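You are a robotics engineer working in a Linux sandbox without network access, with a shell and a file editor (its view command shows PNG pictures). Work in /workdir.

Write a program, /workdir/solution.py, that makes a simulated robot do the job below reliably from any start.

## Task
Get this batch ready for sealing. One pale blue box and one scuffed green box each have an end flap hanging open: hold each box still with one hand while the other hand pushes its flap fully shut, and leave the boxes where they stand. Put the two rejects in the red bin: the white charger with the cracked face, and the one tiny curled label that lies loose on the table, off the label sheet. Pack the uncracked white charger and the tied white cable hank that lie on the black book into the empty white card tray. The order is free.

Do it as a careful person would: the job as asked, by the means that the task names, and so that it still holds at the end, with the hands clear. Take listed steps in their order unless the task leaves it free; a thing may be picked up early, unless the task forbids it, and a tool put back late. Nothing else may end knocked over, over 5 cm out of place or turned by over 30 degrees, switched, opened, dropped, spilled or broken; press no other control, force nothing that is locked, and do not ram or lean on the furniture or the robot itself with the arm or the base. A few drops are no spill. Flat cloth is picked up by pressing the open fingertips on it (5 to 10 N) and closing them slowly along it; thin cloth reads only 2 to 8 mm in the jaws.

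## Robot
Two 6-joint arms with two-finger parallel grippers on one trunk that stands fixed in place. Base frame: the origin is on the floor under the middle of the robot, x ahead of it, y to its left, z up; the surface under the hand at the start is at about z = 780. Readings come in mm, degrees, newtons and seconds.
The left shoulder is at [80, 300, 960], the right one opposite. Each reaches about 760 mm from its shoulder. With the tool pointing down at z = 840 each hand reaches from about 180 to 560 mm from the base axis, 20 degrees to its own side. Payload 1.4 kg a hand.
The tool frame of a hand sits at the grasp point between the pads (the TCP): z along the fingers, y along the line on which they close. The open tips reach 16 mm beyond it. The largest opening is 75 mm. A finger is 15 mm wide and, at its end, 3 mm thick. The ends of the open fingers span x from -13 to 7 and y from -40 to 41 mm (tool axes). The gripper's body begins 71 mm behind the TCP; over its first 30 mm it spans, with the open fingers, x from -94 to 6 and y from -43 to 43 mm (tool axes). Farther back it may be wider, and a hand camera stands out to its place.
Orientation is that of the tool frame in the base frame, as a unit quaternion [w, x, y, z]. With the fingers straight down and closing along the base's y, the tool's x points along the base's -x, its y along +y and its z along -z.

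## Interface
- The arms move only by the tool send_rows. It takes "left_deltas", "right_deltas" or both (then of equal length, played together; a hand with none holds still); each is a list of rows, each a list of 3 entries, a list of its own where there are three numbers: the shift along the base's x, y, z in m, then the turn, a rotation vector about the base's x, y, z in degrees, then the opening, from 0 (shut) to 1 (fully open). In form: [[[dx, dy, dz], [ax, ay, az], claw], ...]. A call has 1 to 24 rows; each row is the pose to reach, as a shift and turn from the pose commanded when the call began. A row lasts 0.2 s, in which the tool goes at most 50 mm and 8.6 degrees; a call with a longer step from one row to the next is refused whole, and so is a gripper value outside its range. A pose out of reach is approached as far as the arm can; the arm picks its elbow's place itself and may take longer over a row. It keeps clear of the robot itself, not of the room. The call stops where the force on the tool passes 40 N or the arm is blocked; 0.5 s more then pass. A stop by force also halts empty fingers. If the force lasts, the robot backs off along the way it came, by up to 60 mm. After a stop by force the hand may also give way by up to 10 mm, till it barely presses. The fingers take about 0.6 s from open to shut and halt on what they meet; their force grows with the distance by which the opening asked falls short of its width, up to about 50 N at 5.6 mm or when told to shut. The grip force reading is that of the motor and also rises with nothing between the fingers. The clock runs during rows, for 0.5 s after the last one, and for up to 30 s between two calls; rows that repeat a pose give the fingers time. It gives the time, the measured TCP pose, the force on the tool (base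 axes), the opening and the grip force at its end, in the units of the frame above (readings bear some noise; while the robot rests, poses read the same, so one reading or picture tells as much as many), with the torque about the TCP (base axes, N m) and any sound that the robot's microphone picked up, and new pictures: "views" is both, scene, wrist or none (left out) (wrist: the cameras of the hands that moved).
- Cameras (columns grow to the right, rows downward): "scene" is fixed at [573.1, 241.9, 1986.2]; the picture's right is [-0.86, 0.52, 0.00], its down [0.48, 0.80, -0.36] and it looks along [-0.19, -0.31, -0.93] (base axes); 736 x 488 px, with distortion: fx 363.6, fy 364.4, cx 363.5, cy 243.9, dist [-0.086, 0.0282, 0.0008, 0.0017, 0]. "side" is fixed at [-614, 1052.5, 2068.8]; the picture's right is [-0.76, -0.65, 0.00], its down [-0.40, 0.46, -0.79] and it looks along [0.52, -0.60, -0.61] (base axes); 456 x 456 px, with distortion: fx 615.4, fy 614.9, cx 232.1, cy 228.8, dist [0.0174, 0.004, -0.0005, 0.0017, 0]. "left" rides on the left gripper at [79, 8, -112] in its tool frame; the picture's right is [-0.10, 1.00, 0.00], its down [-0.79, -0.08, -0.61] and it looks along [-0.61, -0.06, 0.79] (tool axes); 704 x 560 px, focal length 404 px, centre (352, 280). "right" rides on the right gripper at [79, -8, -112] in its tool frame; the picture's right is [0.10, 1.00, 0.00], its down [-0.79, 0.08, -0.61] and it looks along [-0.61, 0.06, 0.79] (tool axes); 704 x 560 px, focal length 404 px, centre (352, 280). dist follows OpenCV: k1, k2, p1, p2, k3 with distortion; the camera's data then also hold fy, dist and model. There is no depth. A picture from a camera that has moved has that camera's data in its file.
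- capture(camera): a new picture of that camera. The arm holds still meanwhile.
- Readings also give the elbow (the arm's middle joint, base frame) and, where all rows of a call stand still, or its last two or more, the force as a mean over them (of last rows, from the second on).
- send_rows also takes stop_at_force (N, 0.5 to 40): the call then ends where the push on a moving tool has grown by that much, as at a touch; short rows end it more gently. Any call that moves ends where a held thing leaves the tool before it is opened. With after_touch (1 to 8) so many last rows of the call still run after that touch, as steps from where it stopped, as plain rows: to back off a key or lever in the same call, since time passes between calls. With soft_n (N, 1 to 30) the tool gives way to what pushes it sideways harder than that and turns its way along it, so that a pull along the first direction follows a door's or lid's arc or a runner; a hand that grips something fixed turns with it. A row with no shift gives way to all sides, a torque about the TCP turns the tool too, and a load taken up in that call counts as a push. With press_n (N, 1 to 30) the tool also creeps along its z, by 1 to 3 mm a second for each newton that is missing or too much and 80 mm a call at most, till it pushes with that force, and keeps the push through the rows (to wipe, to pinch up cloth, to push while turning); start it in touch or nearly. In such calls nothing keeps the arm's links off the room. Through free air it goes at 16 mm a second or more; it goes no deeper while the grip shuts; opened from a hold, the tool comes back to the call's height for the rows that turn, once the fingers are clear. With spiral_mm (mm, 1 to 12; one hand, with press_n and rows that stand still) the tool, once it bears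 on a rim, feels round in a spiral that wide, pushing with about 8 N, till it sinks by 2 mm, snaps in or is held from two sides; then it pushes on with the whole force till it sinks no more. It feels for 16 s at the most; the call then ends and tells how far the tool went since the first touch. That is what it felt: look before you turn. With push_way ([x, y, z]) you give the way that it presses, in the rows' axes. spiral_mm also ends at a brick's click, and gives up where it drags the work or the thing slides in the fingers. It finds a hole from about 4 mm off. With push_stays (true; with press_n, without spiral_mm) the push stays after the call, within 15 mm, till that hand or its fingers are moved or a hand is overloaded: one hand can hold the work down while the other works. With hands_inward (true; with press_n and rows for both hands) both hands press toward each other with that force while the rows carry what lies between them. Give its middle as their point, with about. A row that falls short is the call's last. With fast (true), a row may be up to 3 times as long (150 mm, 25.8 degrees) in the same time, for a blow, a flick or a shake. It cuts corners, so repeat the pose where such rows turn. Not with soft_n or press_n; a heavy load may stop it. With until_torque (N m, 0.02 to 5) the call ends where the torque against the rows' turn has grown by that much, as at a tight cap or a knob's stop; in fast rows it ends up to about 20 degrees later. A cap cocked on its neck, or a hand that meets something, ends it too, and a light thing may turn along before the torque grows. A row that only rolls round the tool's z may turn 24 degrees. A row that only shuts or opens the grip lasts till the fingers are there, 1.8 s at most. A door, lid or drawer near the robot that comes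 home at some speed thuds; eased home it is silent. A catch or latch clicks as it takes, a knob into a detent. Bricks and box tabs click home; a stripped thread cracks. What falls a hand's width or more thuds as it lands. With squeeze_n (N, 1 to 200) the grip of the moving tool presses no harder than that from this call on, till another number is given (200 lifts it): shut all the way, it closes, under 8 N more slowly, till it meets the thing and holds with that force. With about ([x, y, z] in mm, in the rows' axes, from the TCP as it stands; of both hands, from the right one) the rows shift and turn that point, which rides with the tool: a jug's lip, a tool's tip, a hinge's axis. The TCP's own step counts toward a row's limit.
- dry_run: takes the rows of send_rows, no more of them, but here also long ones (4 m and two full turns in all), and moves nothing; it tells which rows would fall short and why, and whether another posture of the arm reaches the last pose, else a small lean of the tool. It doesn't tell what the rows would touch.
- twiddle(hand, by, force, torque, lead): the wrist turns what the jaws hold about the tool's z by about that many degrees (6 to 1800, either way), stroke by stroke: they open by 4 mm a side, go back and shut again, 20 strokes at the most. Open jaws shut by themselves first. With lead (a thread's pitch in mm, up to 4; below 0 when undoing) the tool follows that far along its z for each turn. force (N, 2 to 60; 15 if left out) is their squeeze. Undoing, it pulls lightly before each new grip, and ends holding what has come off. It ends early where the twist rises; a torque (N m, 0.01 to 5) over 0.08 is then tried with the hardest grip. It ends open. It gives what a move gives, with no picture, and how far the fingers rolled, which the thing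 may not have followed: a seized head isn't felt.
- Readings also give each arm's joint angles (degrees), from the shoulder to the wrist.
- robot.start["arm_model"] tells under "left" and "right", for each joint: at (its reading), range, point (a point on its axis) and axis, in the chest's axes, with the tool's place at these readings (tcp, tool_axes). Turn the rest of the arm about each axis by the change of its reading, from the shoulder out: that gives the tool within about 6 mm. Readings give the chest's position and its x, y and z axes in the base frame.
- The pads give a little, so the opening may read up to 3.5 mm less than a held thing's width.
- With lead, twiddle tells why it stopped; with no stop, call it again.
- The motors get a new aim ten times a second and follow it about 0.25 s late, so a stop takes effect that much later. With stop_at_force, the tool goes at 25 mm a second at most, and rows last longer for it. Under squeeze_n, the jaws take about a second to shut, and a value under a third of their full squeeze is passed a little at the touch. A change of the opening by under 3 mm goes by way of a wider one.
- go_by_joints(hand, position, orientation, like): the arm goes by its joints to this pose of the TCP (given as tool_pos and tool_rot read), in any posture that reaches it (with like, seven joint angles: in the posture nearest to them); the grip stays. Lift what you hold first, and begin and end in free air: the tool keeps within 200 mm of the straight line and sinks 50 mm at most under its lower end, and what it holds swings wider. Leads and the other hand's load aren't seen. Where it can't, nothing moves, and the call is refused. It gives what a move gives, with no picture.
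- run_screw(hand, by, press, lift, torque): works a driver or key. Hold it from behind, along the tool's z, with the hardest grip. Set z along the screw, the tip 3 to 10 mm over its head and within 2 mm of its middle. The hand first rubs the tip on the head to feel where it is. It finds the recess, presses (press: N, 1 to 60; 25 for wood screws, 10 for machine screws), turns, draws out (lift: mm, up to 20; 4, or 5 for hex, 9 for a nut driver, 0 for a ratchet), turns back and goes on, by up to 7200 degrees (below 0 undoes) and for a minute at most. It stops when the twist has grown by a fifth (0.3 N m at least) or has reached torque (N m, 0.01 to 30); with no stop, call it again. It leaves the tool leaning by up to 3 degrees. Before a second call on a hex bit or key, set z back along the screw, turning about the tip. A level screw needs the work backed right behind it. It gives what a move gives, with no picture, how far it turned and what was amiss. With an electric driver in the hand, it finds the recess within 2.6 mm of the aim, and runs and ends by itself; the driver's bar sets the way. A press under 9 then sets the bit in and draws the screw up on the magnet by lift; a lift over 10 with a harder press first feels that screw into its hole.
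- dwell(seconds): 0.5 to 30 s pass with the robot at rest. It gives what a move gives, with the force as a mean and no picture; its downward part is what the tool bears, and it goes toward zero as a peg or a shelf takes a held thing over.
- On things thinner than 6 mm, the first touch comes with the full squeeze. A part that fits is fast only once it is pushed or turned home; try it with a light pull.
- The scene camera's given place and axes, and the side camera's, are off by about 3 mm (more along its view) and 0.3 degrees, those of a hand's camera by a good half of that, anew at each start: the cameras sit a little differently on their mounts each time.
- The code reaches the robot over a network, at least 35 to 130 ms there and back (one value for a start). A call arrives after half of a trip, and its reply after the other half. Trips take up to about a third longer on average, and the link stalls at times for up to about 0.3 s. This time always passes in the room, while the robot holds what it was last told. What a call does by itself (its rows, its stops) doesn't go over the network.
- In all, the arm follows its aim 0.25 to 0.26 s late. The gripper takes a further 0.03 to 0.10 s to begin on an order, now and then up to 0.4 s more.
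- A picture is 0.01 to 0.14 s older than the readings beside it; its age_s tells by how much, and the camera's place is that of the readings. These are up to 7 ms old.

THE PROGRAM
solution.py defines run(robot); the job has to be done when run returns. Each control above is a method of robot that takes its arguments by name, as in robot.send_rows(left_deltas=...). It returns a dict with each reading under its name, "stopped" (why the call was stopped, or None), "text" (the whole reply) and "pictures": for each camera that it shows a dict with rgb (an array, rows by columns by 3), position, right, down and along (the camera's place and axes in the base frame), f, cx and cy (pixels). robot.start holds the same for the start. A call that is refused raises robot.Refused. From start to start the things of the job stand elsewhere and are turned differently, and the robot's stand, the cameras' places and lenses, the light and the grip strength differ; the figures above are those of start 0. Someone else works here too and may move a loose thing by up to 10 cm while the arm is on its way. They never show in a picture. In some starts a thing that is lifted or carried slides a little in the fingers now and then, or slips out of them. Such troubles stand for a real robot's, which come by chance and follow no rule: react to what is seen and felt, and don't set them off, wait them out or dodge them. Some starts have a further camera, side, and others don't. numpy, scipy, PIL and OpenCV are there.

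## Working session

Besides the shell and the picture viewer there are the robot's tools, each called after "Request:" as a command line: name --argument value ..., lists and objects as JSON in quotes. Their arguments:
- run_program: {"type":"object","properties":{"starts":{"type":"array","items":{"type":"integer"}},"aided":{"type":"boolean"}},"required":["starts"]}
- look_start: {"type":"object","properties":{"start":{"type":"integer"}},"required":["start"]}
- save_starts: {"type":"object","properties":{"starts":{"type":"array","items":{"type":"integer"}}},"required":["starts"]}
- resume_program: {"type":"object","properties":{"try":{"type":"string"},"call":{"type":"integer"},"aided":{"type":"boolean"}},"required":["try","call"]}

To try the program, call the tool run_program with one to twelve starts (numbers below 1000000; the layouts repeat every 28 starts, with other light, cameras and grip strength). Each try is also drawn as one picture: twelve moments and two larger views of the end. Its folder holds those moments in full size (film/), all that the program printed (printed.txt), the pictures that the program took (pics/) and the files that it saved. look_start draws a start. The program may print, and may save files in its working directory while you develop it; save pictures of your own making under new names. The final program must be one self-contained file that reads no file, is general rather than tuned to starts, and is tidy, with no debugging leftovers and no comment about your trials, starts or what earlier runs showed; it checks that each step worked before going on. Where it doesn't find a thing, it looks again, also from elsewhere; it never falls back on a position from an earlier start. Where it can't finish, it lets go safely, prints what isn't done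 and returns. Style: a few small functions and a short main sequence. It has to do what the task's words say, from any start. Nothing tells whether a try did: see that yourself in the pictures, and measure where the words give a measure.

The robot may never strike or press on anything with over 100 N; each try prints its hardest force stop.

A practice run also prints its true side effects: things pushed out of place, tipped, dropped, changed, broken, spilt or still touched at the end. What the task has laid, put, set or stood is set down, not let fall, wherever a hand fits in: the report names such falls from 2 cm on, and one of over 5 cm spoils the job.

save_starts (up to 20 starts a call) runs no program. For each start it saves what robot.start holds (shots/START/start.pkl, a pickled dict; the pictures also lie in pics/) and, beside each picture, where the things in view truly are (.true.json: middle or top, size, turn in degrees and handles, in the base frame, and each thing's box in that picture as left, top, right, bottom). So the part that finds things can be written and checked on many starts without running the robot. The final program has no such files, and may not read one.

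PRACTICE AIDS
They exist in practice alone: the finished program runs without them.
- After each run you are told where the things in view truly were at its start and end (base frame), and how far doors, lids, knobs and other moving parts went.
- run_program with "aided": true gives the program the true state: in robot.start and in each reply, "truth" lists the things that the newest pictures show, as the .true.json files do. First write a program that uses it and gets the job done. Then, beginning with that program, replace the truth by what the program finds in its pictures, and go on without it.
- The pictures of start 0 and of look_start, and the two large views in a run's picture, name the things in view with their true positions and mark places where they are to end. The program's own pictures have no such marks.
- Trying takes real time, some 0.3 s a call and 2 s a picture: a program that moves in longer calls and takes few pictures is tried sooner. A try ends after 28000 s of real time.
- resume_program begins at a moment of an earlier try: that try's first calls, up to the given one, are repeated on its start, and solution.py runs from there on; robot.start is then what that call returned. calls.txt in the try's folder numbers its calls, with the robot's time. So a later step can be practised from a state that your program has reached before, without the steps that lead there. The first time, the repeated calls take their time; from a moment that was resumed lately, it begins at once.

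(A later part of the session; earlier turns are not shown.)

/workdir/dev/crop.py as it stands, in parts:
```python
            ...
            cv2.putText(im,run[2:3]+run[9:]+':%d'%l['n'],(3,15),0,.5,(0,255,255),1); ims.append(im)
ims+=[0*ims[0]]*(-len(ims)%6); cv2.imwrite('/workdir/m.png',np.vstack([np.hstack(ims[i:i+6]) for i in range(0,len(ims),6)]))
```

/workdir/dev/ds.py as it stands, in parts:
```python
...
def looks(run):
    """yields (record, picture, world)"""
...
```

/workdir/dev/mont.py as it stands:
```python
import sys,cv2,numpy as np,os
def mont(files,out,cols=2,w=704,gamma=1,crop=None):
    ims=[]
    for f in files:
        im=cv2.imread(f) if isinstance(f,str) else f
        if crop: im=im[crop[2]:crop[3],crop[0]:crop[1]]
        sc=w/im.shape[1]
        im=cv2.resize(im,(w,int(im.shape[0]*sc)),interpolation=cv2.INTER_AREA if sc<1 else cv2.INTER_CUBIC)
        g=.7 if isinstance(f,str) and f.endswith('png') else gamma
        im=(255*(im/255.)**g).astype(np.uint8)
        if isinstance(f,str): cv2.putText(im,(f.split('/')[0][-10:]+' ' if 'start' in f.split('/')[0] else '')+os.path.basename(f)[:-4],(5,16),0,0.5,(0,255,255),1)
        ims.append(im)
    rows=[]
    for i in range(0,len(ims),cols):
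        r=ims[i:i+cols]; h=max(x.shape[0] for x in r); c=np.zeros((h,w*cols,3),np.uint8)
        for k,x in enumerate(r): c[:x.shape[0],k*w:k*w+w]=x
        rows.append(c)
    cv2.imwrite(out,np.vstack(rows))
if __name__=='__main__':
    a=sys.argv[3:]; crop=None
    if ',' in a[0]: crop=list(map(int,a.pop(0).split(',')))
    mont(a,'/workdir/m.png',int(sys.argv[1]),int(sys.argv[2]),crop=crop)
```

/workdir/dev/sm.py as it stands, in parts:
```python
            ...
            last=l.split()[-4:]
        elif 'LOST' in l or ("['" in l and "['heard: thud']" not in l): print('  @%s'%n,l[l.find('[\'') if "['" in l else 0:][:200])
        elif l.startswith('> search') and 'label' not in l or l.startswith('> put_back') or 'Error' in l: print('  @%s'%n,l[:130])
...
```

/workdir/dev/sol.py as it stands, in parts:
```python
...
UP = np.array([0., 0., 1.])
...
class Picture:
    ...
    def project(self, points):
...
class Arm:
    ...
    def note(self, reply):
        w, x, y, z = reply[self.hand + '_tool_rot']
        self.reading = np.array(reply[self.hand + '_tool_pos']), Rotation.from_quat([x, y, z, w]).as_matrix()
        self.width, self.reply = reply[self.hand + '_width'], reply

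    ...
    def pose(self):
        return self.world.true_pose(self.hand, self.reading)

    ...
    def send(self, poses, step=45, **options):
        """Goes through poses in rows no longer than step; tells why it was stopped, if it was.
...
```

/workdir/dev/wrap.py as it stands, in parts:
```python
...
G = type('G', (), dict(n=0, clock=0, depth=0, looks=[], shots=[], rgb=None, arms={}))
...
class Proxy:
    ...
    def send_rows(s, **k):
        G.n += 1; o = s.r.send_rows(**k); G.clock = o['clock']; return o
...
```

Request:
run_program --starts '[37,42,59,44,46,47,48,49]'

```text
start 37: the program ran to its end; ended at 506 s after 230 calls; force stops 0; side effects: none; picture: runs/038_start37/film.png
truly, at the start (base frame, mm): unsealed speaker box middle [570.0, -160.0, 811.0], turned -90.0 degrees; flap of the unsealed speaker box middle [479.0, -160.0, 801.0], turned to 51.4 degrees (shut 0.0, open 70.0); scuffed charger box middle [420.0, 10.0, 799.0], turned 0.0 degrees; flap of the scuffed charger box middle [420.0, -78.0, 802.0], turned to 47.6 degrees (shut 0.0, open 70.0); cracked wall charger middle [547.0, -281.0, 793.0], turned 76.0 degrees; reject bin top [419.0, -446.0, 784.0], turned -177.0 degrees; curled stray label middle [480.0, -300.0, 780.0], turned -90.0 degrees; wall charger middle [511.0, 366.0, 806.0], turned 78.0 degrees; card tray inside top [588.0, 38.0, 782.0], turned 156.0 degrees; tied cable hank middle [524.0, 279.0, 801.0], turned 174.0 degrees; curled stray label end middle [474.0, -300.0, 784.0], turned to -64.0 degrees (shut 0.0, open 90.0); reject bin middle [419.0, -446.0, 842.0], turned -177.0 degrees; tally book middle [550.0, 320.0, 786.0], turned 0.0 degrees; rear flap of the scuffed charger box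 middle [420.0, 84.0, 796.0], turned to 0.0 degrees (shut 0.0, open 70.0); flap of the sealed charger box marked b middle [698.0, -269.0, 799.0], turned to 0.0 degrees (shut 0.0, open 70.0); seal end of the sealed speaker box marked f middle [711.0, -382.0, 903.0], turned to 90.0 degrees (shut 0.0, open 90.0)
truly, at the end (base frame, mm): unsealed speaker box middle [574.0, -160.0, 811.0], turned -90.0 degrees; flap of the unsealed speaker box middle [508.0, -160.0, 812.0], turned to -0.0 degrees (shut 0.0, open 70.0); scuffed charger box middle [420.0, 10.0, 799.0], turned 0.0 degrees; flap of the scuffed charger box middle [420.0, -64.0, 796.0], turned to 0.0 degrees (shut 0.0, open 70.0); cracked wall charger middle [417.0, -424.0, 797.0], turned 2.0 degrees; reject bin top [419.0, -446.0, 784.0], turned -177.0 degrees; wall charger middle [602.0, 56.0, 797.0], turned 77.0 degrees; card tray inside top [585.0, 39.0, 782.0], turned 156.0 degrees; tied cable hank middle [577.0, 12.0, 791.0], turned 58.0 degrees; reject bin middle [419.0, -446.0, 842.0], turned -177.0 degrees
truly, parts that move: flap of the unsealed speaker box turns from 0 (shut) to 70 (open) degrees: 51.4 at the start, -0 to 51.4 on the way, -0 at the end; flap of the scuffed charger box turns from 0 (shut) to 70 (open) degrees: 47.6 at the start, -0 to 47.9 on the way, 0 at the end; curled stray label end turns from 0 (shut) to 90 (open) degrees: -64 at the start, -85.4 to -64 on the way, -85.2 at the end; rear flap of the scuffed charger box turns from 0 (shut) to 70 (open) degrees: 0 at the start, 0 to 0 on the way, 0 at the end; flap of the sealed charger box marked b turns from 0 (shut) to 70 (open) degrees: 0 at the start, 0 to 0 on the way, 0 at the end; seal end of the sealed speaker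 box marked f turns from 0 (shut) to 90 (open) degrees: 90 at the start, 90 to 90 on the way, 90 at the end; flap of the loosely sealed speaker box turns from 0 (shut) to 70 (open) degrees: -0 at the start, -0 to -0 on the way, -0 at the end; end of the label in the first column of the first  turns from 0 (shut) to 90 (open) degrees: -0 at the start, -0 to -0 on the way, -0 at the end

start 42: the program ran to its end; ended at 968 s after 340 calls; force stops 0; side effects: label stray was dropped, not set down; curled stray label was let fall 9 cm into its place; picture: runs/038_start42/film.png
truly, at the start (base frame, mm): unsealed speaker box middle [570.0, -110.0, 811.0], turned -90.0 degrees; flap of the unsealed speaker box middle [479.0, -110.0, 801.0], turned to 51.4 degrees (shut 0.0, open 70.0); scuffed charger box middle [420.0, 60.0, 799.0], turned 0.0 degrees; flap of the scuffed charger box middle [420.0, -28.0, 802.0], turned to 47.6 degrees (shut 0.0, open 70.0); cracked wall charger middle [526.0, -216.0, 793.0], turned -162.0 degrees; reject bin top [483.0, -430.0, 784.0], turned 161.0 degrees; curled stray label middle [480.0, -250.0, 780.0], turned -90.0 degrees; wall charger middle [514.0, 407.0, 806.0], turned -127.0 degrees; card tray inside top [600.0, 33.0, 782.0], turned -121.0 degrees; tied cable hank middle [587.0, 324.0, 801.0], turned 116.0 degrees; rear flap of the scuffed charger box middle [420.0, 134.0, 796.0], turned to 0.0 degrees (shut 0.0, open 70.0); curled stray label end middle [474.0, -250.0, 784.0], turned to -64.0 degrees (shut 0.0, open 90.0); tally book middle [550.0, 370.0, 786.0], turned 0.0 degrees; reject bin middle [483.0, -430.0, 842.0], turned 161.0 degrees; card tray middle [420.0, 60.0, 796.0], turned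 0.0 degrees; pocket speaker middle [576.0, -110.0, 805.0], turned -90.0 degrees
truly, at the end (base frame, mm): unsealed speaker box middle [574.0, -110.0, 811.0], turned -89.0 degrees; flap of the unsealed speaker box middle [508.0, -111.0, 812.0], turned to -0.0 degrees (shut 0.0, open 70.0); scuffed charger box middle [420.0, 60.0, 799.0], turned 0.0 degrees; flap of the scuffed charger box middle [420.0, -14.0, 796.0], turned to 0.0 degrees (shut 0.0, open 70.0); cracked wall charger middle [496.0, -389.0, 797.0], turned 161.0 degrees; reject bin top [483.0, -430.0, 784.0], turned 160.0 degrees; wall charger middle [578.0, 23.0, 797.0], turned -120.0 degrees; card tray inside top [595.0, 37.0, 782.0], turned -121.0 degrees; tied cable hank middle [613.0, 60.0, 791.0], turned 70.0 degrees; reject bin middle [483.0, -430.0, 842.0], turned 160.0 degrees
truly, parts that move: flap of the unsealed speaker box turns from 0 (shut) to 70 (open) degrees: 51.4 at the start, -0 to 51.4 on the way, -0 at the end; flap of the scuffed charger box turns from 0 (shut) to 70 (open) degrees: 47.6 at the start, -0 to 48.1 on the way, 0 at the end; rear flap of the scuffed charger box turns from 0 (shut) to 70 (open) degrees: 0 at the start, 0 to 0 on the way, 0 at the end; curled stray label end turns from 0 (shut) to 90 (open) degrees: -64 at the start, -89.1 to 125 on the way, 124 at the end; flap of the sealed speaker box marked f turns from 0 (shut) to 70 (open) degrees: -0 at the start, -0 to -0 on the way, -0 at the end; flap of the sealed charger box marked c turns from 0 (shut) to 70 (open) degrees: 0 at the start, 0 to 0 on the way, 0 at the end; end of the label in the first column of the first  turns from 0 (shut) to 90 (open) degrees: -0 at the start, -0 to -0 on the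 way, -0 at the end; end of the label in the first column of the second turns from 0 (shut) to 90 (open) degrees: 0 at the start, 0 to 0 on the way, 0 at the end
Not done: bin the label, since the label was not found.

start 59: the program ran to its end; ended at 527 s after 238 calls; force stops 0; side effects: none; picture: runs/038_start59/film.png
truly, at the start (base frame, mm): unsealed speaker box middle [520.0, -110.0, 811.0], turned -90.0 degrees; flap of the unsealed speaker box middle [429.0, -110.0, 801.0], turned to 51.4 degrees (shut 0.0, open 70.0); scuffed charger box middle [370.0, 60.0, 799.0], turned 0.0 degrees; flap of the scuffed charger box middle [370.0, -28.0, 802.0], turned to 47.6 degrees (shut 0.0, open 70.0); cracked wall charger middle [476.0, -237.0, 793.0], turned -85.0 degrees; reject bin top [447.0, -506.0, 784.0], turned -114.0 degrees; curled stray label middle [430.0, -250.0, 780.0], turned -90.0 degrees; wall charger middle [523.0, 441.0, 806.0], turned 44.0 degrees; card tray inside top [523.0, 125.0, 782.0], turned -86.0 degrees; tied cable hank middle [494.0, 355.0, 801.0], turned 115.0 degrees; curled stray label end middle [424.0, -250.0, 784.0], turned to -64.0 degrees (shut 0.0, open 90.0); tally book middle [500.0, 370.0, 786.0], turned 0.0 degrees; rear flap of the scuffed charger box middle [370.0, 134.0, 796.0], turned to 0.0 degrees (shut 0.0, open 70.0); reject bin middle [447.0, -506.0, 842.0], turned -114.0 degrees; card tray middle [523.0, 125.0, 793.0], turned -86.0 degrees; pocket speaker middle [526.0, -110.0, 805.0], turned -90.0 degrees
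truly, at the end (base frame, mm): unsealed speaker box middle [527.0, -111.0, 811.0], turned -90.0 degrees; flap of the unsealed speaker box middle [462.0, -111.0, 812.0], turned to -0.0 degrees (shut 0.0, open 70.0); scuffed charger box middle [370.0, 60.0, 799.0], turned 0.0 degrees; flap of the scuffed charger box middle [370.0, -13.0, 796.0], turned to 0.0 degrees (shut 0.0, open 70.0); cracked wall charger middle [459.0, -513.0, 797.0], turned -115.0 degrees; reject bin top [447.0, -506.0, 784.0], turned -114.0 degrees; wall charger middle [500.0, 115.0, 797.0], turned 6.0 degrees; card tray inside top [523.0, 125.0, 782.0], turned -86.0 degrees; tied cable hank middle [552.0, 129.0, 791.0], turned 8.0 degrees; reject bin middle [447.0, -506.0, 842.0], turned -114.0 degrees
truly, parts that move: flap of the unsealed speaker box turns from 0 (shut) to 70 (open) degrees: 51.4 at the start, -0 to 51.5 on the way, -0 at the end; flap of the scuffed charger box turns from 0 (shut) to 70 (open) degrees: 47.6 at the start, -0 to 48 on the way, 0 at the end; curled stray label end turns from 0 (shut) to 90 (open) degrees: -64 at the start, -88.8 to -64 on the way, -77.7 at the end; rear flap of the scuffed charger box turns from 0 (shut) to 70 (open) degrees: 0 at the start, 0 to 0 on the way, 0 at the end; flap of the sealed speaker box marked f turns from 0 (shut) to 70 (open) degrees: -0 at the start, -0 to -0 on the way, -0 at the end; seal end of the sealed speaker box marked f turns from 0 (shut) to 90 (open) degrees: 90 at the start, 90 to 90 on the way, 90 at the end; flap of the sealed charger box marked c turns from 0 (shut) to 70 (open) degrees: 0 at the start, 0 to 0 on the way, 0 at the end; end of the label in the first column of the first  turns from 0 (shut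) to 90 (open) degrees: -0 at the start, -0 to -0 on the way, -0 at the end

start 44: the program ran to its end; ended at 616 s after 265 calls; force stops 0; side effects: none; picture: runs/038_start44/film.png
truly, at the start (base frame, mm): unsealed speaker box middle [570.0, -60.0, 811.0], turned -90.0 degrees; flap of the unsealed speaker box middle [479.0, -60.0, 801.0], turned to 51.4 degrees (shut 0.0, open 70.0); scuffed charger box middle [420.0, 110.0, 799.0], turned 0.0 degrees; flap of the scuffed charger box middle [420.0, 22.0, 802.0], turned to 47.6 degrees (shut 0.0, open 70.0); cracked wall charger middle [608.0, -244.0, 793.0], turned -37.0 degrees; reject bin top [429.0, -464.0, 784.0], turned -66.0 degrees; wall charger middle [528.0, 490.0, 806.0], turned 11.0 degrees; card tray inside top [578.0, 148.0, 782.0], turned 179.0 degrees; tied cable hank middle [567.0, 378.0, 801.0], turned 96.0 degrees; rear flap of the scuffed charger box middle [420.0, 184.0, 796.0], turned to 0.0 degrees (shut 0.0, open 70.0); reject bin middle [429.0, -464.0, 842.0], turned -66.0 degrees; tally book middle [550.0, 420.0, 786.0], turned 0.0 degrees; card tray middle [420.0, 110.0, 796.0], turned 0.0 degrees; card tray middle [578.0, 148.0, 793.0], turned 179.0 degrees; pocket speaker middle [576.0, -60.0, 805.0], turned -90.0 degrees; flap of the sealed speaker box marked d middle [709.0, -280.0, 812.0], turned to 0.0 degrees (shut 0.0, open 70.0)
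truly, at the end (base frame, mm): unsealed speaker box middle [574.0, -60.0, 811.0], turned -90.0 degrees; flap of the unsealed speaker box middle [509.0, -60.0, 812.0], turned to -0.0 degrees (shut 0.0, open 70.0); scuffed charger box middle [420.0, 110.0, 799.0], turned 0.0 degrees; flap of the scuffed charger box middle [420.0, 36.0, 796.0], turned to 0.0 degrees (shut 0.0, open 70.0); cracked wall charger middle [444.0, -455.0, 797.0], turned -67.0 degrees; reject bin top [429.0, -464.0, 784.0], turned -66.0 degrees; wall charger middle [569.0, 169.0, 797.0], turned -84.0 degrees; card tray inside top [578.0, 148.0, 782.0], turned 179.0 degrees; tied cable hank middle [581.0, 113.0, 791.0], turned 89.0 degrees; reject bin middle [429.0, -464.0, 842.0], turned -66.0 degrees
truly, parts that move: flap of the unsealed speaker box turns from 0 (shut) to 70 (open) degrees: 51.4 at the start, -0 to 51.9 on the way, -0 at the end; flap of the scuffed charger box turns from 0 (shut) to 70 (open) degrees: 47.6 at the start, -0 to 47.9 on the way, 0 at the end; rear flap of the scuffed charger box turns from 0 (shut) to 70 (open) degrees: 0 at the start, 0 to 0 on the way, 0 at the end; flap of the sealed speaker box marked d turns from 0 (shut) to 70 (open) degrees: 0 at the start, 0 to 0 on the way, 0 at the end; flap of the sealed charger box marked b turns from 0 (shut) to 70 (open) degrees: 0 at the start, 0 to 0 on the way, 0 at the end; end of the label in the first column of the first  turns from 0 (shut) to 90 (open) degrees: -0 at the start, -0 to -0 on the way, -0 at the end; end of the label in the first column of the second turns from 0 (shut) to 90 (open) degrees: 0 at the start, 0 to 0 on the way, 0 at the end; end of the label in the second column of the first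 turns from 0 (shut) to 90 (open) degrees: -0 at the start, -0 to -0 on the way, -0 at the end

start 46: the program ran to its end; ended at 505 s after 223 calls; force stops 0; side effects: none; picture: runs/038_start46/film.png
truly, at the start (base frame, mm): unsealed speaker box middle [470.0, -210.0, 811.0], turned -90.0 degrees; flap of the unsealed speaker box middle [379.0, -210.0, 801.0], turned to 51.4 degrees (shut 0.0, open 70.0); scuffed charger box middle [320.0, -40.0, 799.0], turned 0.0 degrees; flap of the scuffed charger box middle [320.0, -128.0, 802.0], turned to 47.6 degrees (shut 0.0, open 70.0); cracked wall charger middle [539.0, -331.0, 793.0], turned -11.0 degrees; reject bin top [449.0, -515.0, 784.0], turned 91.0 degrees; curled stray label middle [380.0, -350.0, 780.0], turned -90.0 degrees; wall charger middle [428.0, 336.0, 806.0], turned 23.0 degrees; card tray inside top [505.0, -2.0, 782.0], turned 170.0 degrees; tied cable hank middle [464.0, 229.0, 801.0], turned 174.0 degrees; curled stray label end middle [374.0, -350.0, 784.0], turned to -64.0 degrees (shut 0.0, open 90.0); tally book middle [450.0, 270.0, 786.0], turned 0.0 degrees; pocket speaker middle [476.0, -210.0, 805.0], turned -90.0 degrees; flap of the sealed charger box marked c middle [602.0, -321.0, 832.0], turned to 0.0 degrees (shut 0.0, open 70.0); flap of the sealed charger box marked b middle [598.0, -319.0, 799.0], turned to 0.0 degrees (shut 0.0, open 70.0); reject bin middle [449.0, -515.0, 842.0], turned 91.0 degrees
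truly, at the end (base frame, mm): unsealed speaker box middle [470.0, -210.0, 811.0], turned -90.0 degrees; flap of the unsealed speaker box middle [405.0, -210.0, 812.0], turned to -0.0 degrees (shut 0.0, open 70.0); scuffed charger box middle [320.0, -40.0, 799.0], turned 0.0 degrees; flap of the scuffed charger box middle [320.0, -113.0, 796.0], turned to 0.0 degrees (shut 0.0, open 70.0); cracked wall charger middle [412.0, -516.0, 804.0], turned 92.0 degrees; reject bin top [449.0, -515.0, 784.0], turned 91.0 degrees; wall charger middle [518.0, 19.0, 797.0], turned 84.0 degrees; card tray inside top [505.0, -2.0, 782.0], turned 170.0 degrees; tied cable hank middle [499.0, -37.0, 791.0], turned -101.0 degrees; reject bin middle [449.0, -515.0, 842.0], turned 91.0 degrees
truly, parts that move: flap of the unsealed speaker box turns from 0 (shut) to 70 (open) degrees: 51.4 at the start, -0 to 51.5 on the way, -0 at the end; flap of the scuffed charger box turns from 0 (shut) to 70 (open) degrees: 47.6 at the start, -0 to 47.9 on the way, 0 at the end; curled stray label end turns from 0 (shut) to 90 (open) degrees: -64 at the start, -98.1 to -64 on the way, -98.1 at the end; flap of the sealed charger box marked c turns from 0 (shut) to 70 (open) degrees: 0 at the start, 0 to 0 on the way, 0 at the end; flap of the sealed charger box marked b turns from 0 (shut) to 70 (open) degrees: 0 at the start, 0 to 0 on the way, 0 at the end; flap of the sealed speaker box marked f turns from 0 (shut) to 70 (open) degrees: -0 at the start, -0 to -0 on the way, -0 at the end; rear flap of the scuffed charger box turns from 0 (shut) to 70 (open) degrees: 0 at the start, 0 to 0 on the way, 0 at the end; end of the label in the first column of the first  turns from 0 (shut) to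 90 (open) degrees: -0 at the start, -0 to -0 on the way, -0 at the end

start 47: the program ran to its end; ended at 520 s after 234 calls; force stops 0; side effects: none; picture: runs/038_start47/film.png
truly, at the start (base frame, mm): unsealed speaker box middle [570.0, -160.0, 811.0], turned -90.0 degrees; flap of the unsealed speaker box middle [479.0, -160.0, 801.0], turned to 51.4 degrees (shut 0.0, open 70.0); scuffed charger box middle [420.0, 10.0, 799.0], turned 0.0 degrees; flap of the scuffed charger box middle [420.0, -78.0, 802.0], turned to 47.6 degrees (shut 0.0, open 70.0); cracked wall charger middle [586.0, -379.0, 793.0], turned -77.0 degrees; reject bin top [395.0, -534.0, 784.0], turned 175.0 degrees; curled stray label middle [480.0, -300.0, 780.0], turned -90.0 degrees; wall charger middle [528.0, 350.0, 806.0], turned 57.0 degrees; card tray inside top [580.0, 50.0, 782.0], turned -104.0 degrees; tied cable hank middle [579.0, 278.0, 801.0], turned 94.0 degrees; curled stray label end middle [474.0, -300.0, 784.0], turned to -64.0 degrees (shut 0.0, open 90.0); tally book middle [550.0, 320.0, 786.0], turned 0.0 degrees; rear flap of the scuffed charger box middle [420.0, 84.0, 796.0], turned to 0.0 degrees (shut 0.0, open 70.0); pocket speaker middle [576.0, -160.0, 805.0], turned -90.0 degrees; reject bin middle [395.0, -534.0, 842.0], turned 175.0 degrees; seal label middle [696.0, -269.0, 811.0], turned 97.0 degrees
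truly, at the end (base frame, mm): unsealed speaker box middle [573.0, -161.0, 811.0], turned -90.0 degrees; flap of the unsealed speaker box middle [508.0, -161.0, 812.0], turned to -0.0 degrees (shut 0.0, open 70.0); scuffed charger box middle [420.0, 11.0, 799.0], turned 0.0 degrees; flap of the scuffed charger box middle [420.0, -63.0, 796.0], turned to 0.0 degrees (shut 0.0, open 70.0); cracked wall charger middle [393.0, -504.0, 797.0], turned 177.0 degrees; reject bin top [395.0, -534.0, 784.0], turned 175.0 degrees; wall charger middle [585.0, 24.0, 797.0], turned 75.0 degrees; card tray inside top [581.0, 53.0, 782.0], turned -100.0 degrees; tied cable hank middle [598.0, 84.0, 791.0], turned 86.0 degrees; reject bin middle [395.0, -534.0, 842.0], turned 175.0 degrees
truly, parts that move: flap of the unsealed speaker box turns from 0 (shut) to 70 (open) degrees: 51.4 at the start, -0 to 51.4 on the way, -0 at the end; flap of the scuffed charger box turns from 0 (shut) to 70 (open) degrees: 47.6 at the start, -0 to 47.9 on the way, 0 at the end; curled stray label end turns from 0 (shut) to 90 (open) degrees: -64 at the start, -90.2 to -64 on the way, -88.1 at the end; rear flap of the scuffed charger box turns from 0 (shut) to 70 (open) degrees: 0 at the start, 0 to 0 on the way, 0 at the end; seal end of the sealed speaker box marked f turns from 0 (shut) to 90 (open) degrees: 90 at the start, 90 to 90 on the way, 90 at the end; flap of the sealed charger box marked b turns from 0 (shut) to 70 (open) degrees: 0 at the start, 0 to 0 on the way, 0 at the end; end of the label in the first column of the first  turns from 0 (shut) to 90 (open) degrees: -0 at the start, -0 to -0 on the way, -0 at the end; end of the label in the second column of the first turns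 from 0 (shut) to 90 (open) degrees: -0 at the start, -0 to -0 on the way, -0 at the end

start 48: the program ran to its end; ended at 1308 s after 437 calls; force stops 0; side effects: label stray was dropped, not set down; curled stray label was let fall 16 cm into its place; picture: runs/038_start48/film.png
truly, at the start (base frame, mm): unsealed speaker box middle [470.0, -110.0, 811.0], turned -90.0 degrees; flap of the unsealed speaker box middle [379.0, -110.0, 801.0], turned to 51.4 degrees (shut 0.0, open 70.0); scuffed charger box middle [320.0, 60.0, 799.0], turned 0.0 degrees; flap of the scuffed charger box middle [320.0, -28.0, 802.0], turned to 47.6 degrees (shut 0.0, open 70.0); cracked wall charger middle [521.0, -279.0, 793.0], turned 127.0 degrees; reject bin top [374.0, -507.0, 784.0], turned -21.0 degrees; curled stray label middle [380.0, -250.0, 780.0], turned -90.0 degrees; wall charger middle [406.0, 444.0, 806.0], turned -2.0 degrees; card tray inside top [456.0, 36.0, 782.0], turned -94.0 degrees; tied cable hank middle [433.0, 308.0, 801.0], turned -81.0 degrees; curled stray label end middle [374.0, -250.0, 784.0], turned to -64.0 degrees (shut 0.0, open 90.0); tally book middle [450.0, 370.0, 786.0], turned 0.0 degrees; rear flap of the scuffed charger box middle [320.0, 134.0, 796.0], turned to 0.0 degrees (shut 0.0, open 70.0); reject bin middle [374.0, -507.0, 842.0], turned -21.0 degrees; seal end of the sealed speaker box marked f middle [611.0, -332.0, 903.0], turned to 90.0 degrees (shut 0.0, open 90.0); pocket speaker middle [476.0, -110.0, 805.0], turned -90.0 degrees
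truly, at the end (base frame, mm): unsealed speaker box middle [470.0, -110.0, 811.0], turned -90.0 degrees; flap of the unsealed speaker box middle [405.0, -110.0, 812.0], turned to -0.0 degrees (shut 0.0, open 70.0); scuffed charger box middle [320.0, 60.0, 799.0], turned 0.0 degrees; flap of the scuffed charger box middle [320.0, -13.0, 796.0], turned to 0.0 degrees (shut 0.0, open 70.0); cracked wall charger middle [372.0, -502.0, 797.0], turned 160.0 degrees; reject bin top [374.0, -507.0, 784.0], turned -21.0 degrees; wall charger middle [428.0, 24.0, 797.0], turned -15.0 degrees; card tray inside top [454.0, 36.0, 782.0], turned -93.0 degrees; tied cable hank middle [486.0, 34.0, 791.0], turned 177.0 degrees; reject bin middle [374.0, -507.0, 842.0], turned -21.0 degrees; tally book middle [450.0, 370.0, 786.0], turned 0.0 degrees
truly, parts that move: flap of the unsealed speaker box turns from 0 (shut) to 70 (open) degrees: 51.4 at the start, -0 to 51.6 on the way, -0 at the end; flap of the scuffed charger box turns from 0 (shut) to 70 (open) degrees: 47.6 at the start, -0 to 47.8 on the way, 0 at the end; curled stray label end turns from 0 (shut) to 90 (open) degrees: -64 at the start, -89.5 to -64 on the way, -89.3 at the end; rear flap of the scuffed charger box turns from 0 (shut) to 70 (open) degrees: 0 at the start, 0 to 0 on the way, 0 at the end; seal end of the sealed speaker box marked f turns from 0 (shut) to 90 (open) degrees: 90 at the start, 90 to 90 on the way, 90 at the end; flap of the sealed charger box marked c turns from 0 (shut) to 70 (open) degrees: 0 at the start, 0 to 0 on the way, 0 at the end; seal end of the loosely sealed speaker box turns from 0 (shut) to 90 (open) degrees: 22 at the start, 22 to 22 on the way, 22 at the end; end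 of the label in the first column of the first  turns from 0 (shut) to 90 (open) degrees: -0 at the start, -0 to -0 on the way, -0 at the end
Not done: bin the label, since the label was not found.

start 49: the program ran to its end; ended at 557 s after 244 calls; force stops 0; side effects: none; picture: runs/038_start49/film.png
truly, at the start (base frame, mm): unsealed speaker box middle [520.0, -60.0, 811.0], turned -90.0 degrees; flap of the unsealed speaker box middle [429.0, -60.0, 801.0], turned to 51.4 degrees (shut 0.0, open 70.0); scuffed charger box middle [370.0, 110.0, 799.0], turned 0.0 degrees; flap of the scuffed charger box middle [370.0, 22.0, 802.0], turned to 47.6 degrees (shut 0.0, open 70.0); cracked wall charger middle [552.0, -185.0, 793.0], turned 135.0 degrees; reject bin top [493.0, -507.0, 784.0], turned -99.0 degrees; curled stray label middle [430.0, -200.0, 780.0], turned -90.0 degrees; wall charger middle [538.0, 496.0, 806.0], turned 14.0 degrees; card tray inside top [528.0, 227.0, 782.0], turned 70.0 degrees; tied cable hank middle [525.0, 360.0, 801.0], turned 15.0 degrees; rear flap of the scuffed charger box middle [370.0, 184.0, 796.0], turned to 0.0 degrees (shut 0.0, open 70.0); card tray middle [528.0, 227.0, 793.0], turned 70.0 degrees; tally book middle [500.0, 420.0, 786.0], turned 0.0 degrees; reject bin middle [493.0, -507.0, 842.0], turned -99.0 degrees; flap of the sealed speaker box marked f middle [658.0, -281.0, 874.0], turned to -0.0 degrees (shut 0.0, open 70.0); flap of the loosely sealed speaker box middle [657.0, -372.0, 874.0], turned to -0.0 degrees (shut 0.0, open 70.0)
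truly, at the end (base frame, mm): unsealed speaker box middle [521.0, -60.0, 811.0], turned -90.0 degrees; flap of the unsealed speaker box middle [455.0, -60.0, 812.0], turned to -0.0 degrees (shut 0.0, open 70.0); scuffed charger box middle [370.0, 111.0, 799.0], turned 0.0 degrees; flap of the scuffed charger box middle [370.0, 37.0, 796.0], turned to 0.0 degrees (shut 0.0, open 70.0); cracked wall charger middle [524.0, -513.0, 797.0], turned 80.0 degrees; reject bin top [493.0, -507.0, 784.0], turned -99.0 degrees; wall charger middle [506.0, 225.0, 797.0], turned -20.0 degrees; card tray inside top [528.0, 227.0, 782.0], turned 70.0 degrees; tied cable hank middle [559.0, 216.0, 791.0], turned -20.0 degrees; reject bin middle [493.0, -507.0, 842.0], turned -99.0 degrees
truly, parts that move: flap of the unsealed speaker box turns from 0 (shut) to 70 (open) degrees: 51.4 at the start, -0 to 51.6 on the way, -0 at the end; flap of the scuffed charger box turns from 0 (shut) to 70 (open) degrees: 47.6 at the start, -0 to 47.9 on the way, 0 at the end; rear flap of the scuffed charger box turns from 0 (shut) to 70 (open) degrees: 0 at the start, 0 to 0 on the way, 0 at the end; flap of the sealed speaker box marked f turns from 0 (shut) to 70 (open) degrees: -0 at the start, -0 to -0 on the way, -0 at the end; flap of the loosely sealed speaker box turns from 0 (shut) to 70 (open) degrees: -0 at the start, -0 to -0 on the way, -0 at the end; flap of the sealed speaker box marked d turns from 0 (shut) to 70 (open) degrees: 0 at the start, 0 to 0 on the way, 0 at the end; flap of the sealed speaker box marked e turns from 0 (shut) to 70 (open) degrees: 0 at the start, 0 to 0 on the way, 0 at the end; flap of the sealed charger box marked c turns from 0 (shut) to 70 (open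) degrees: 0 at the start, 0 to 0 on the way, 0 at the end
```

```bash
cd /workdir/dev; python3 sm.py 038; f() { awk '/> pick_up right label/{f=1} f{print} /> search right label/&&f{exit}' ../runs/$1/log.txt | grep -v "plan_route\|look \|best.*bin\|in_place" | cut -c1-130 | grep -v " G $" | head -$2; }; f 038_start42 44; echo ======; f 038_start48 44; for r in ../runs/038*; do echo -n "$(basename $r) "; awk '/> pick_up right label/{f=1} f&&/plan_grasp/{match($0,/head.*/); p=substr($0,RSTART,26)} f&&/=lower/{l=$2; getline; print p,"low",substr(l,1,4),substr($0,18); exit}' $r/log.txt; done
```

```text
== 038_start37 END calls 230 clock 505.8 cpu 139
   lower -1 2 0 2 -1 1 0 4
== 038_start42 END calls 340 clock 967.8 cpu 473
  @109 !! search right label label face down the label was not found
  @196 > search left tray @197
   lower -2 -2 -1 0 -1 5 0 5
== 038_start44 END calls 265 clock 615.7 cpu 174
  @73 !! pick_up right cracked charger bin the cracked charger is no longer where it was
  @190 ['stops so far: 1', 'stopped in row 24 (left hand): the arm was blocked (hand on something outside); the commanded pose is now the measured one']
  @190 !! hold_down left blue box the left hand was stopped: stopped in row 24 (left hand): the arm was blocked (hand on something outsid
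  @191 ['stops so far: 1']
  @192 ['stops so far: 1']
  @194 ['stops so far: 1']
  @195 ['stops so far: 1']
  @197 ['stops so far: 1']
  @199 ['stops so far: 1']
  @202 ['stops so far: 1']
  @204 ['stops so far: 1']
  @205 ['stops so far: 1']
  @207 ['stops so far: 1']
  @208 ['stops so far: 1']
  @209 ['stops so far: 1']
  @211 ['stops so far: 1']
  @212 ['stops so far: 1']
  @213 ['stops so far: 1']
  @214 ['stops so far: 1']
  @215 ['stops so far: 1']
  @216 ['stops so far: 1']
  @217 ['stops so far: 1']
  @218 ['stops so far: 1']
  @219 ['stops so far: 1']
  @220 ['stops so far: 1']
  @221 ['stops so far: 1']
  @222 ['stops so far: 1']
  @223 ['stops so far: 1']
  @224 ['stops so far: 1']
  @226 ['stops so far: 1']
  @227 ['stops so far: 1']
  @228 ['stops so far: 1']
  @230 ['stops so far: 1']
  @232 ['stops so far: 1']
  @233 ['stops so far: 1']
  @235 ['stops so far: 1']
  @237 ['stops so far: 1']
  @238 ['stops so far: 1']
  @240 ['stops so far: 1']
  @242 ['stops so far: 1']
  @243 ['stops so far: 1']
  @244 ['stops so far: 1']
  @246 ['stops so far: 1']
  @247 ['stops so far: 1']
  @248 ['stops so far: 1']
  @249 ['stops so far: 1']
  @250 ['stops so far: 1']
  @251 ['stops so far: 1']
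  @252 ['stops so far: 1']
  @253 ['heard: thud', 'stops so far: 1']
  @254 ['stops so far: 1']
  @255 ['stops so far: 1']
  @256 ['stops so far: 1']
  @258 ['stops so far: 1']
  @259 ['stops so far: 1']
  @260 ['stops so far: 1']
  @261 ['stops so far: 1']
  @262 ['stops so far: 1']
  @264 ['stops so far: 1']
  @265 ['stops so far: 1']
   lower -2 1 1 2 1 2 0 2
== 038_start46 END calls 223 clock 505.0 cpu 151
   lower -2 2 0 2 -0 2 -0 1
== 038_start47 END calls 234 clock 519.7 cpu 156
   lower -0 -0 0 2 0 2 -1 2
== 038_start48 END calls 437 clock 1308.1 cpu 657
  @433 !! search right label label face down the label was not found
   lower -0 0 1 0 -0 -1 -0 1 -0 2 1 1 -1 -0
== 038_start49 END calls 244 clock 556.5 cpu 163
  @99 !! pick_up left charger tray the charger is no longer where it was
  @118    118 LOST [448.6 458.6 883.2] 0.0 stopped in row 14 (left hand): the held thing left the tool; the commanded pose is now the measured one 
  @118 !! pick_up left charger tray the charger slipped from the fingers
  @120 > search left charger charger on edge @120
   lower 0 -0 2 2 -3 -0 1 -1 1
== 038_start59 END calls 238 clock 526.7 cpu 160
   lower -1 -2 -2 3 -1 2 -0 1
> pick_up right label bin @34
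  plan_grasp right label [ 475.5 -245.8  800.3] head 110 tilt -0 lean 0 w 32 cost 15 slack 19 0.5s
    35 113.3 r 20 [ 475.5 -245.8  895.3] err [ 0.  -0.4  2.3] 0.9 F [0.5 0.4 2.3] w 31.9  
  best 36 label [ 484.8 -248.4   87.9] 0.67 d [  6.6  -0.8 177.6] 5.1s
  best 36 label [ 478.2 -248.2  -90.5] 0.65 d [ 0.  -0.6 -0.8] 0.8s
    37 121.8 r 2 [ 475.5 -246.3  823.4] err [2.1 1.4 0.8] 0.7 F [1.2 0.  1.9] w 31.9  
  best 38 label [ 477.1 -248.8  -90.1] 0.62 d [-1.1 -0.6  0.4] 5.5s
  =lower -2.4320776466859115
    45 138.5 r 5 [ 474.4 -246.9  895.3] err [-6.  -1.4 -9.6] 1.9 F [ 0.1  0.4 -2.4] w 0.0  
    46 139.2 r 1 [ 474.4 -246.9  895.3] err [-0.3  0.5  0.3] 0.3 F [ 5.2  1.1 -1.8] w 0.0  
  best 47 label [ 473.9 -246.6   88.7] 0.36 d  4.5s
> set_down right bin @47
  plan_set_down right bin [ 479.3 -446.4  802.2] head 71 tilt -10 lean 0 w 19 cost 8 slack 9 3.2s
    48 149.7 r 10 [ 496.1 -435.2  966.3] err [6.1 0.5 9.6] 1.6 F [-1.1 -0.3  1.4] w 0.0  
    49 150.5 r 1 [ 496.1 -435.2  966.3] err [-1.4  0.8 -5.1] 0.8 F [4.9 0.2 1.6] w 0.0  
    51 152.4 r 2 [ 484.1 -437.8  942.2] err [ 0.6 -0.   6.2] 1.3 F [1.1 0.6 0.9] w 0.0  
    52 153.2 r 1 [ 484.1 -437.8  942.2] err [-1.4  0.3 -0.2] 0.5 F [-2.1  0.9  1.2] w 0.0  
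  =lower -1.7427132819066173
    63 172.4 r 7 [ 496.9 -435.4  966.3] err [ -3.7  -1.2 -12.1] 1.8 F [-1.8 -0.1 -2.2] w 18.9  
    64 173.2 r 1 [ 496.9 -435.4  966.3] err [ 1.3  0.2 -0.1] 0.1 F [-3.7  0.5 -3.1] w 18.9  
  =lies_there False
    66 177.2 r 16 [ 448.9 -441.3  956.3] err [0.6 0.9 2.2] 1.3 F [ 9.6 -2.5  2.9] w 74.8  
  =lies_there False
> search right label label face down @67
======
> pick_up right label bin @35
  plan_grasp right label [ 366.3 -252.8  800.3] head 91 tilt -0 lean 0 w 32 cost 6 slack 31 0.4s
    36 114.5 r 16 [ 366.3 -252.8  895.3] err [-0.3 -1.4  0.6] 1.0 F [ 0.2 -0.2  1.7] w 31.9  
  best 37 label [ 368.5 -254.9  -91.2] 0.78 d [ 0.2 -0.2 -2. ] 3.8s
    38 121.0 r 2 [ 366.6 -252.9  823.4] err [ 1.7 -0.1 -0.3] 0.8 F [ 0.1 -1.1  2.6] w 31.9  
  best 39 label [ 367.7 -254.9  -91.1] 0.48 d [-0.8 -0.   0.1] 6.0s
  =lower -0.107615645910073
    44 136.2 r 5 [ 365.8 -252.9  895.3] err [-6.5 -1.  -9.5] 2.1 F [ 0.3 -0.4 -2.5] w 0.0  
    45 137.1 r 1 [ 365.8 -252.9  895.3] err [-1.3 -0.1  0.5] 0.2 F [-0.8 -0.4 -2. ] w 0.2  
  best 46 label [ 379.8 -284.8   84. ] 0.39 d  4.6s
> set_down right bin @46
  plan_set_down right bin [ 350.7 -561.8  803.9] head 68 tilt -10 lean 0 w 19 cost 4 slack 15 1.6s
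    47 146.9 r 14 [ 355.8 -548.8  968.9] err [2.7 2.2 5.9] 1.6 F [ 1.6  0.  -0.7] w 0.2  
    48 147.8 r 1 [ 355.8 -548.8  968.9] err [0.5 0.6 0.4] 0.3 F [-3.1  2.9 -2. ] w 0.0  
    50 149.7 r 2 [ 353.  -553.6  943.9] err [ 1.8 -0.6  2.7] 0.4 F [0.1 0.7 0.9] w 0.2  
  =lower 0.39446257703480114
    59 168.0 r 7 [ 354.3 -549.7  968.9] err [ -4.    1.  -11.8] 2.0 F [ 0.2 -0.9 -2.3] w 19.1  
    60 168.8 r 1 [ 354.3 -549.7  968.9] err [-1.3 -0.2 -0.7] 0.1 F [-1.8  0.3 -2.3] w 19.1  
  =lies_there False
    62 173.5 r 19 [ 323.2 -546.5  971.1] err [0.3 1.3 5. ] 1.7 F [-0.8  1.5 -1. ] w 74.8  
  =lies_there False
> search right label label face down @63
038_start37 head 81 tilt -5 lean -4 w  low -0.7 [ 475.1 -295.7  801.1] err [ 0.8  1.  -0.8] 0.4 F [-0.3  0.4  1.5] w 0.0 G 
038_start42 head 110 tilt -0 lean 0 w  low -2.4 [ 474.3 -246.6  797.9] err [ 1.6 -0.1  0. ] 0.3 F [ 0.5 -0.3  0.2] w 3.2 G 
038_start44 head 92 tilt -0 lean 0 w 3 low -2.1 [ 476.4 -200.3  798.2] err [ 2.6 -0.2 -0.2] 0.6 F [-1.2 -0.8 -0.6] w 0.0 G 
038_start46 head -90 tilt 15 lean 0 w  low -1.7 [ 370.1 -346.2  799.6] err [ 2.  -0.5 -0.6] 0.3 F [ 0.5 -0.3  0.7] w 0.0 G 
038_start47 head 89 tilt -0 lean 0 w 3 low -0.0 [ 475.  -296.9  800.3] err [ 1.8  0.5 -0.8] 0.6 F [-0.5  0.3  1.2] w 0.0 G 
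038_start48 head 91 tilt -0 lean 0 w 3 low -0.1 [ 364.7 -253.6  800.2] err [ 1.8  0.8 -0.6] 0.5 F [-0.6 -0.5  0.9] w 0.2 G 
038_start49 head 91 tilt -0 lean 0 w 3 low 0.38 [ 420.8 -197.1  800.7] err [ 1.7 -0.1 -1.2] 0.3 F [-2.1 -0.8  1.1] w 0.0 G 
038_start59 head 91 tilt -0 lean 0 w 3 low -0.8 [ 429.3 -245.7  799.4] err [ 2.6 -0.4 -0.7] 0.4 F [-0.6  0.1  1.2] w 0.0 G 
```

```bash
cd /workdir/dev; sed -i "s/        elif 'LOST' in l or/        elif 'LOST' in l or \"['stops so far: 1']\" not in l and/; s/(\"\['\" in l and \"\['heard: thud'\]\" not in l)/(\"['\" in l and \"['heard: thud'\" not in l)/" sm.py; cat > hand.py <<'E'
"""python3 hand.py run:n,n : crops around the fingertips"""
import sys
from ds import *
ims=[]; R=int(os.environ.get('R',70))
for a in sys.argv[1:]:
    run,ns=a.split(':'); ns=list(map(int,ns.split(',')))
    for l,get in looks(run):
        if l['n'] in ns:
            p,W=get(); p.position,p.axes=l['arm']['eye']; u=p.project(np.array([0,0,14.])); r=R if l['arm']['width']<40 else 2*R
            im=cv2.getRectSubPix(p.rgb[...,::-1].copy(),(2*r,2*r),tuple(map(float,u))); im=(255*(cv2.resize(im,(230,230),interpolation=cv2.INTER_CUBIC)/255)**.6).astype(np.uint8)
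            cv2.putText(im,run[2:3]+run[9:]+':%d'%l['n'],(3,15),0,.5,(0,255,255),1); ims.append(im)
ims+=[0*ims[0]]*(-len(ims)%6); cv2.imwrite('/workdir/m.png',np.vstack([np.hstack(ims[i:i+6]) for i in range(0,len(ims),6)]))
E
for r in 42 48 47 49; do grep "look" ../runs/038_start$r/log.txt | awk '$2>34&&$2<72{printf "%s ",$2}'; echo; done; python3 hand.py 038_start42:38,47,50,53,65,67 038_start48:39,46,49,51,61,63 038_start47:37,38,39,40,41,42,43,44,45,46,47,48,49,50,51,52,53,54,55,56,57,58,59,60,61,62,63,64,65,66,67,68
```

```text
36 38 47 50 53 65 67 69 
35 37 39 46 49 51 61 63 65 69 71 
38 40 42 49 52 54 66 69 
35 37 39 46 48 51 62 65 67 
```

View /workdir/m.png

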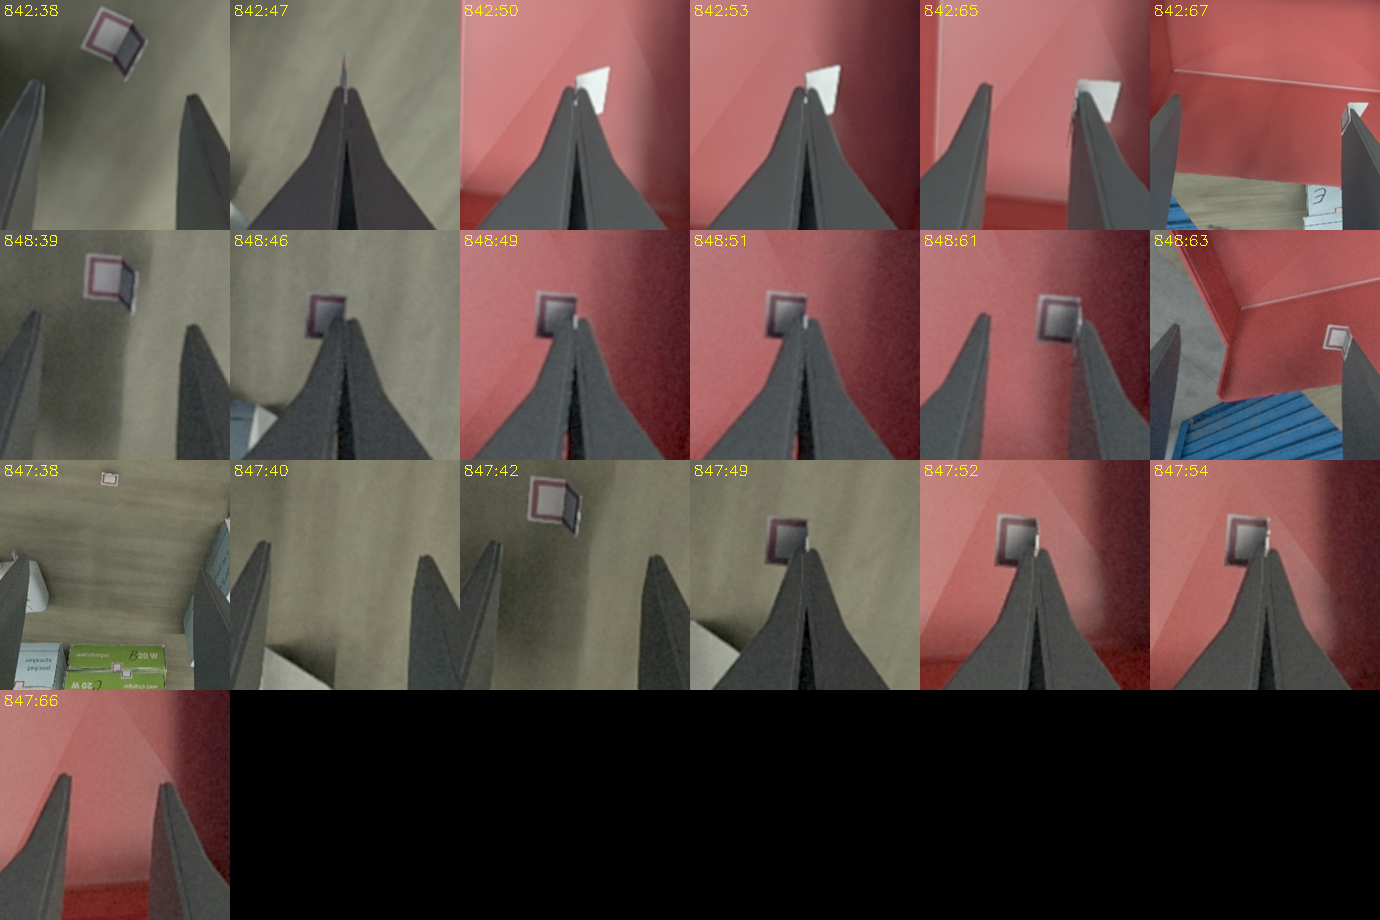

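```bash
cd /workdir/dev; sed -n '/ 5[5-9] /p' ../runs/038_start48/log.txt | grep "^    5" | cut -c1-120; sed -n '/ 6[0-3] /p' ../runs/038_start42/log.txt | grep "^    6" | cut -c1-120; cat > b.py <<'E'
def lab(arm,tag):
    o=arm.robot.r.send_rows(**{arm.hand+'_deltas':[[[0,0,0],[0,0,0],arm.opening/75]]},views='wrist'); G.n+=1; arm.note(o)
    t={x['name'][-3:]:x for x in o.get('truth',[]) if 'stray' in x['name']}
    a,b=t.get('bel',{}),t.get('end',{})
    print(tag,arm.pose[0],'F',o['right_ft_force'],'w',arm.width,a.get('centre'),a.get('yaw'),a.get('tilt'),b.get('centre'),b.get('now'),flush=True)
def body(robot,left,right,world):
    a=right; a.opening=0
    lab(a,'start'); p,R=a.pose
    a.send([(p-DEEP*UP,R)],4.5); lab(a,'pressed')
    a.opening=19; a.send([a.pose],squeeze_n=200); lab(a,'opened')
    a.send([(a.pose[0]+(DEEP+25)*UP,R)],6); lab(a,'up')
DEEP=16
E
python3 ex.py 038_start48 52 b.py
```

```text
    55 158.2 r 1 [ 349.3 -562.7  835.9] err [ 0.8 -0.3  0.8] 0.1 F [ 1.6 -1.3  1.2] w 0.0 G 
    56 160.4 r 1 [ 349.3 -562.7  803.9] err [ 0.  -1.1  0.4] 0.1 F [0.1 0.6 1.6] w 0.0 G 
    57 161.4 r 1 [ 349.3 -563.8  804.3] err [-0.3  0.2 -1. ] 0.0 F [0.2 0.7 1.5] w 19.1 G 
    59 168.0 r 7 [ 354.3 -549.7  968.9] err [ -4.    1.  -11.8] 2.0 F [ 0.2 -0.9 -2.3] w 19.1  
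    60 165.0 r 1 [ 480.2 -446.6  802.2] err [-0.9  0.1 -1.7] 0.5 F [-2.9 -0.8  1.1] w 0.0 G 
    61 165.9 r 1 [ 479.3 -446.5  800.5] err [-0.  -0.5  0.2] 0.3 F [0.8 0.1 1.3] w 18.9 G 
    63 172.4 r 7 [ 496.9 -435.4  966.3] err [ -3.7  -1.2 -12.1] 1.8 F [-1.8 -0.1 -2.2] w 18.9  
```

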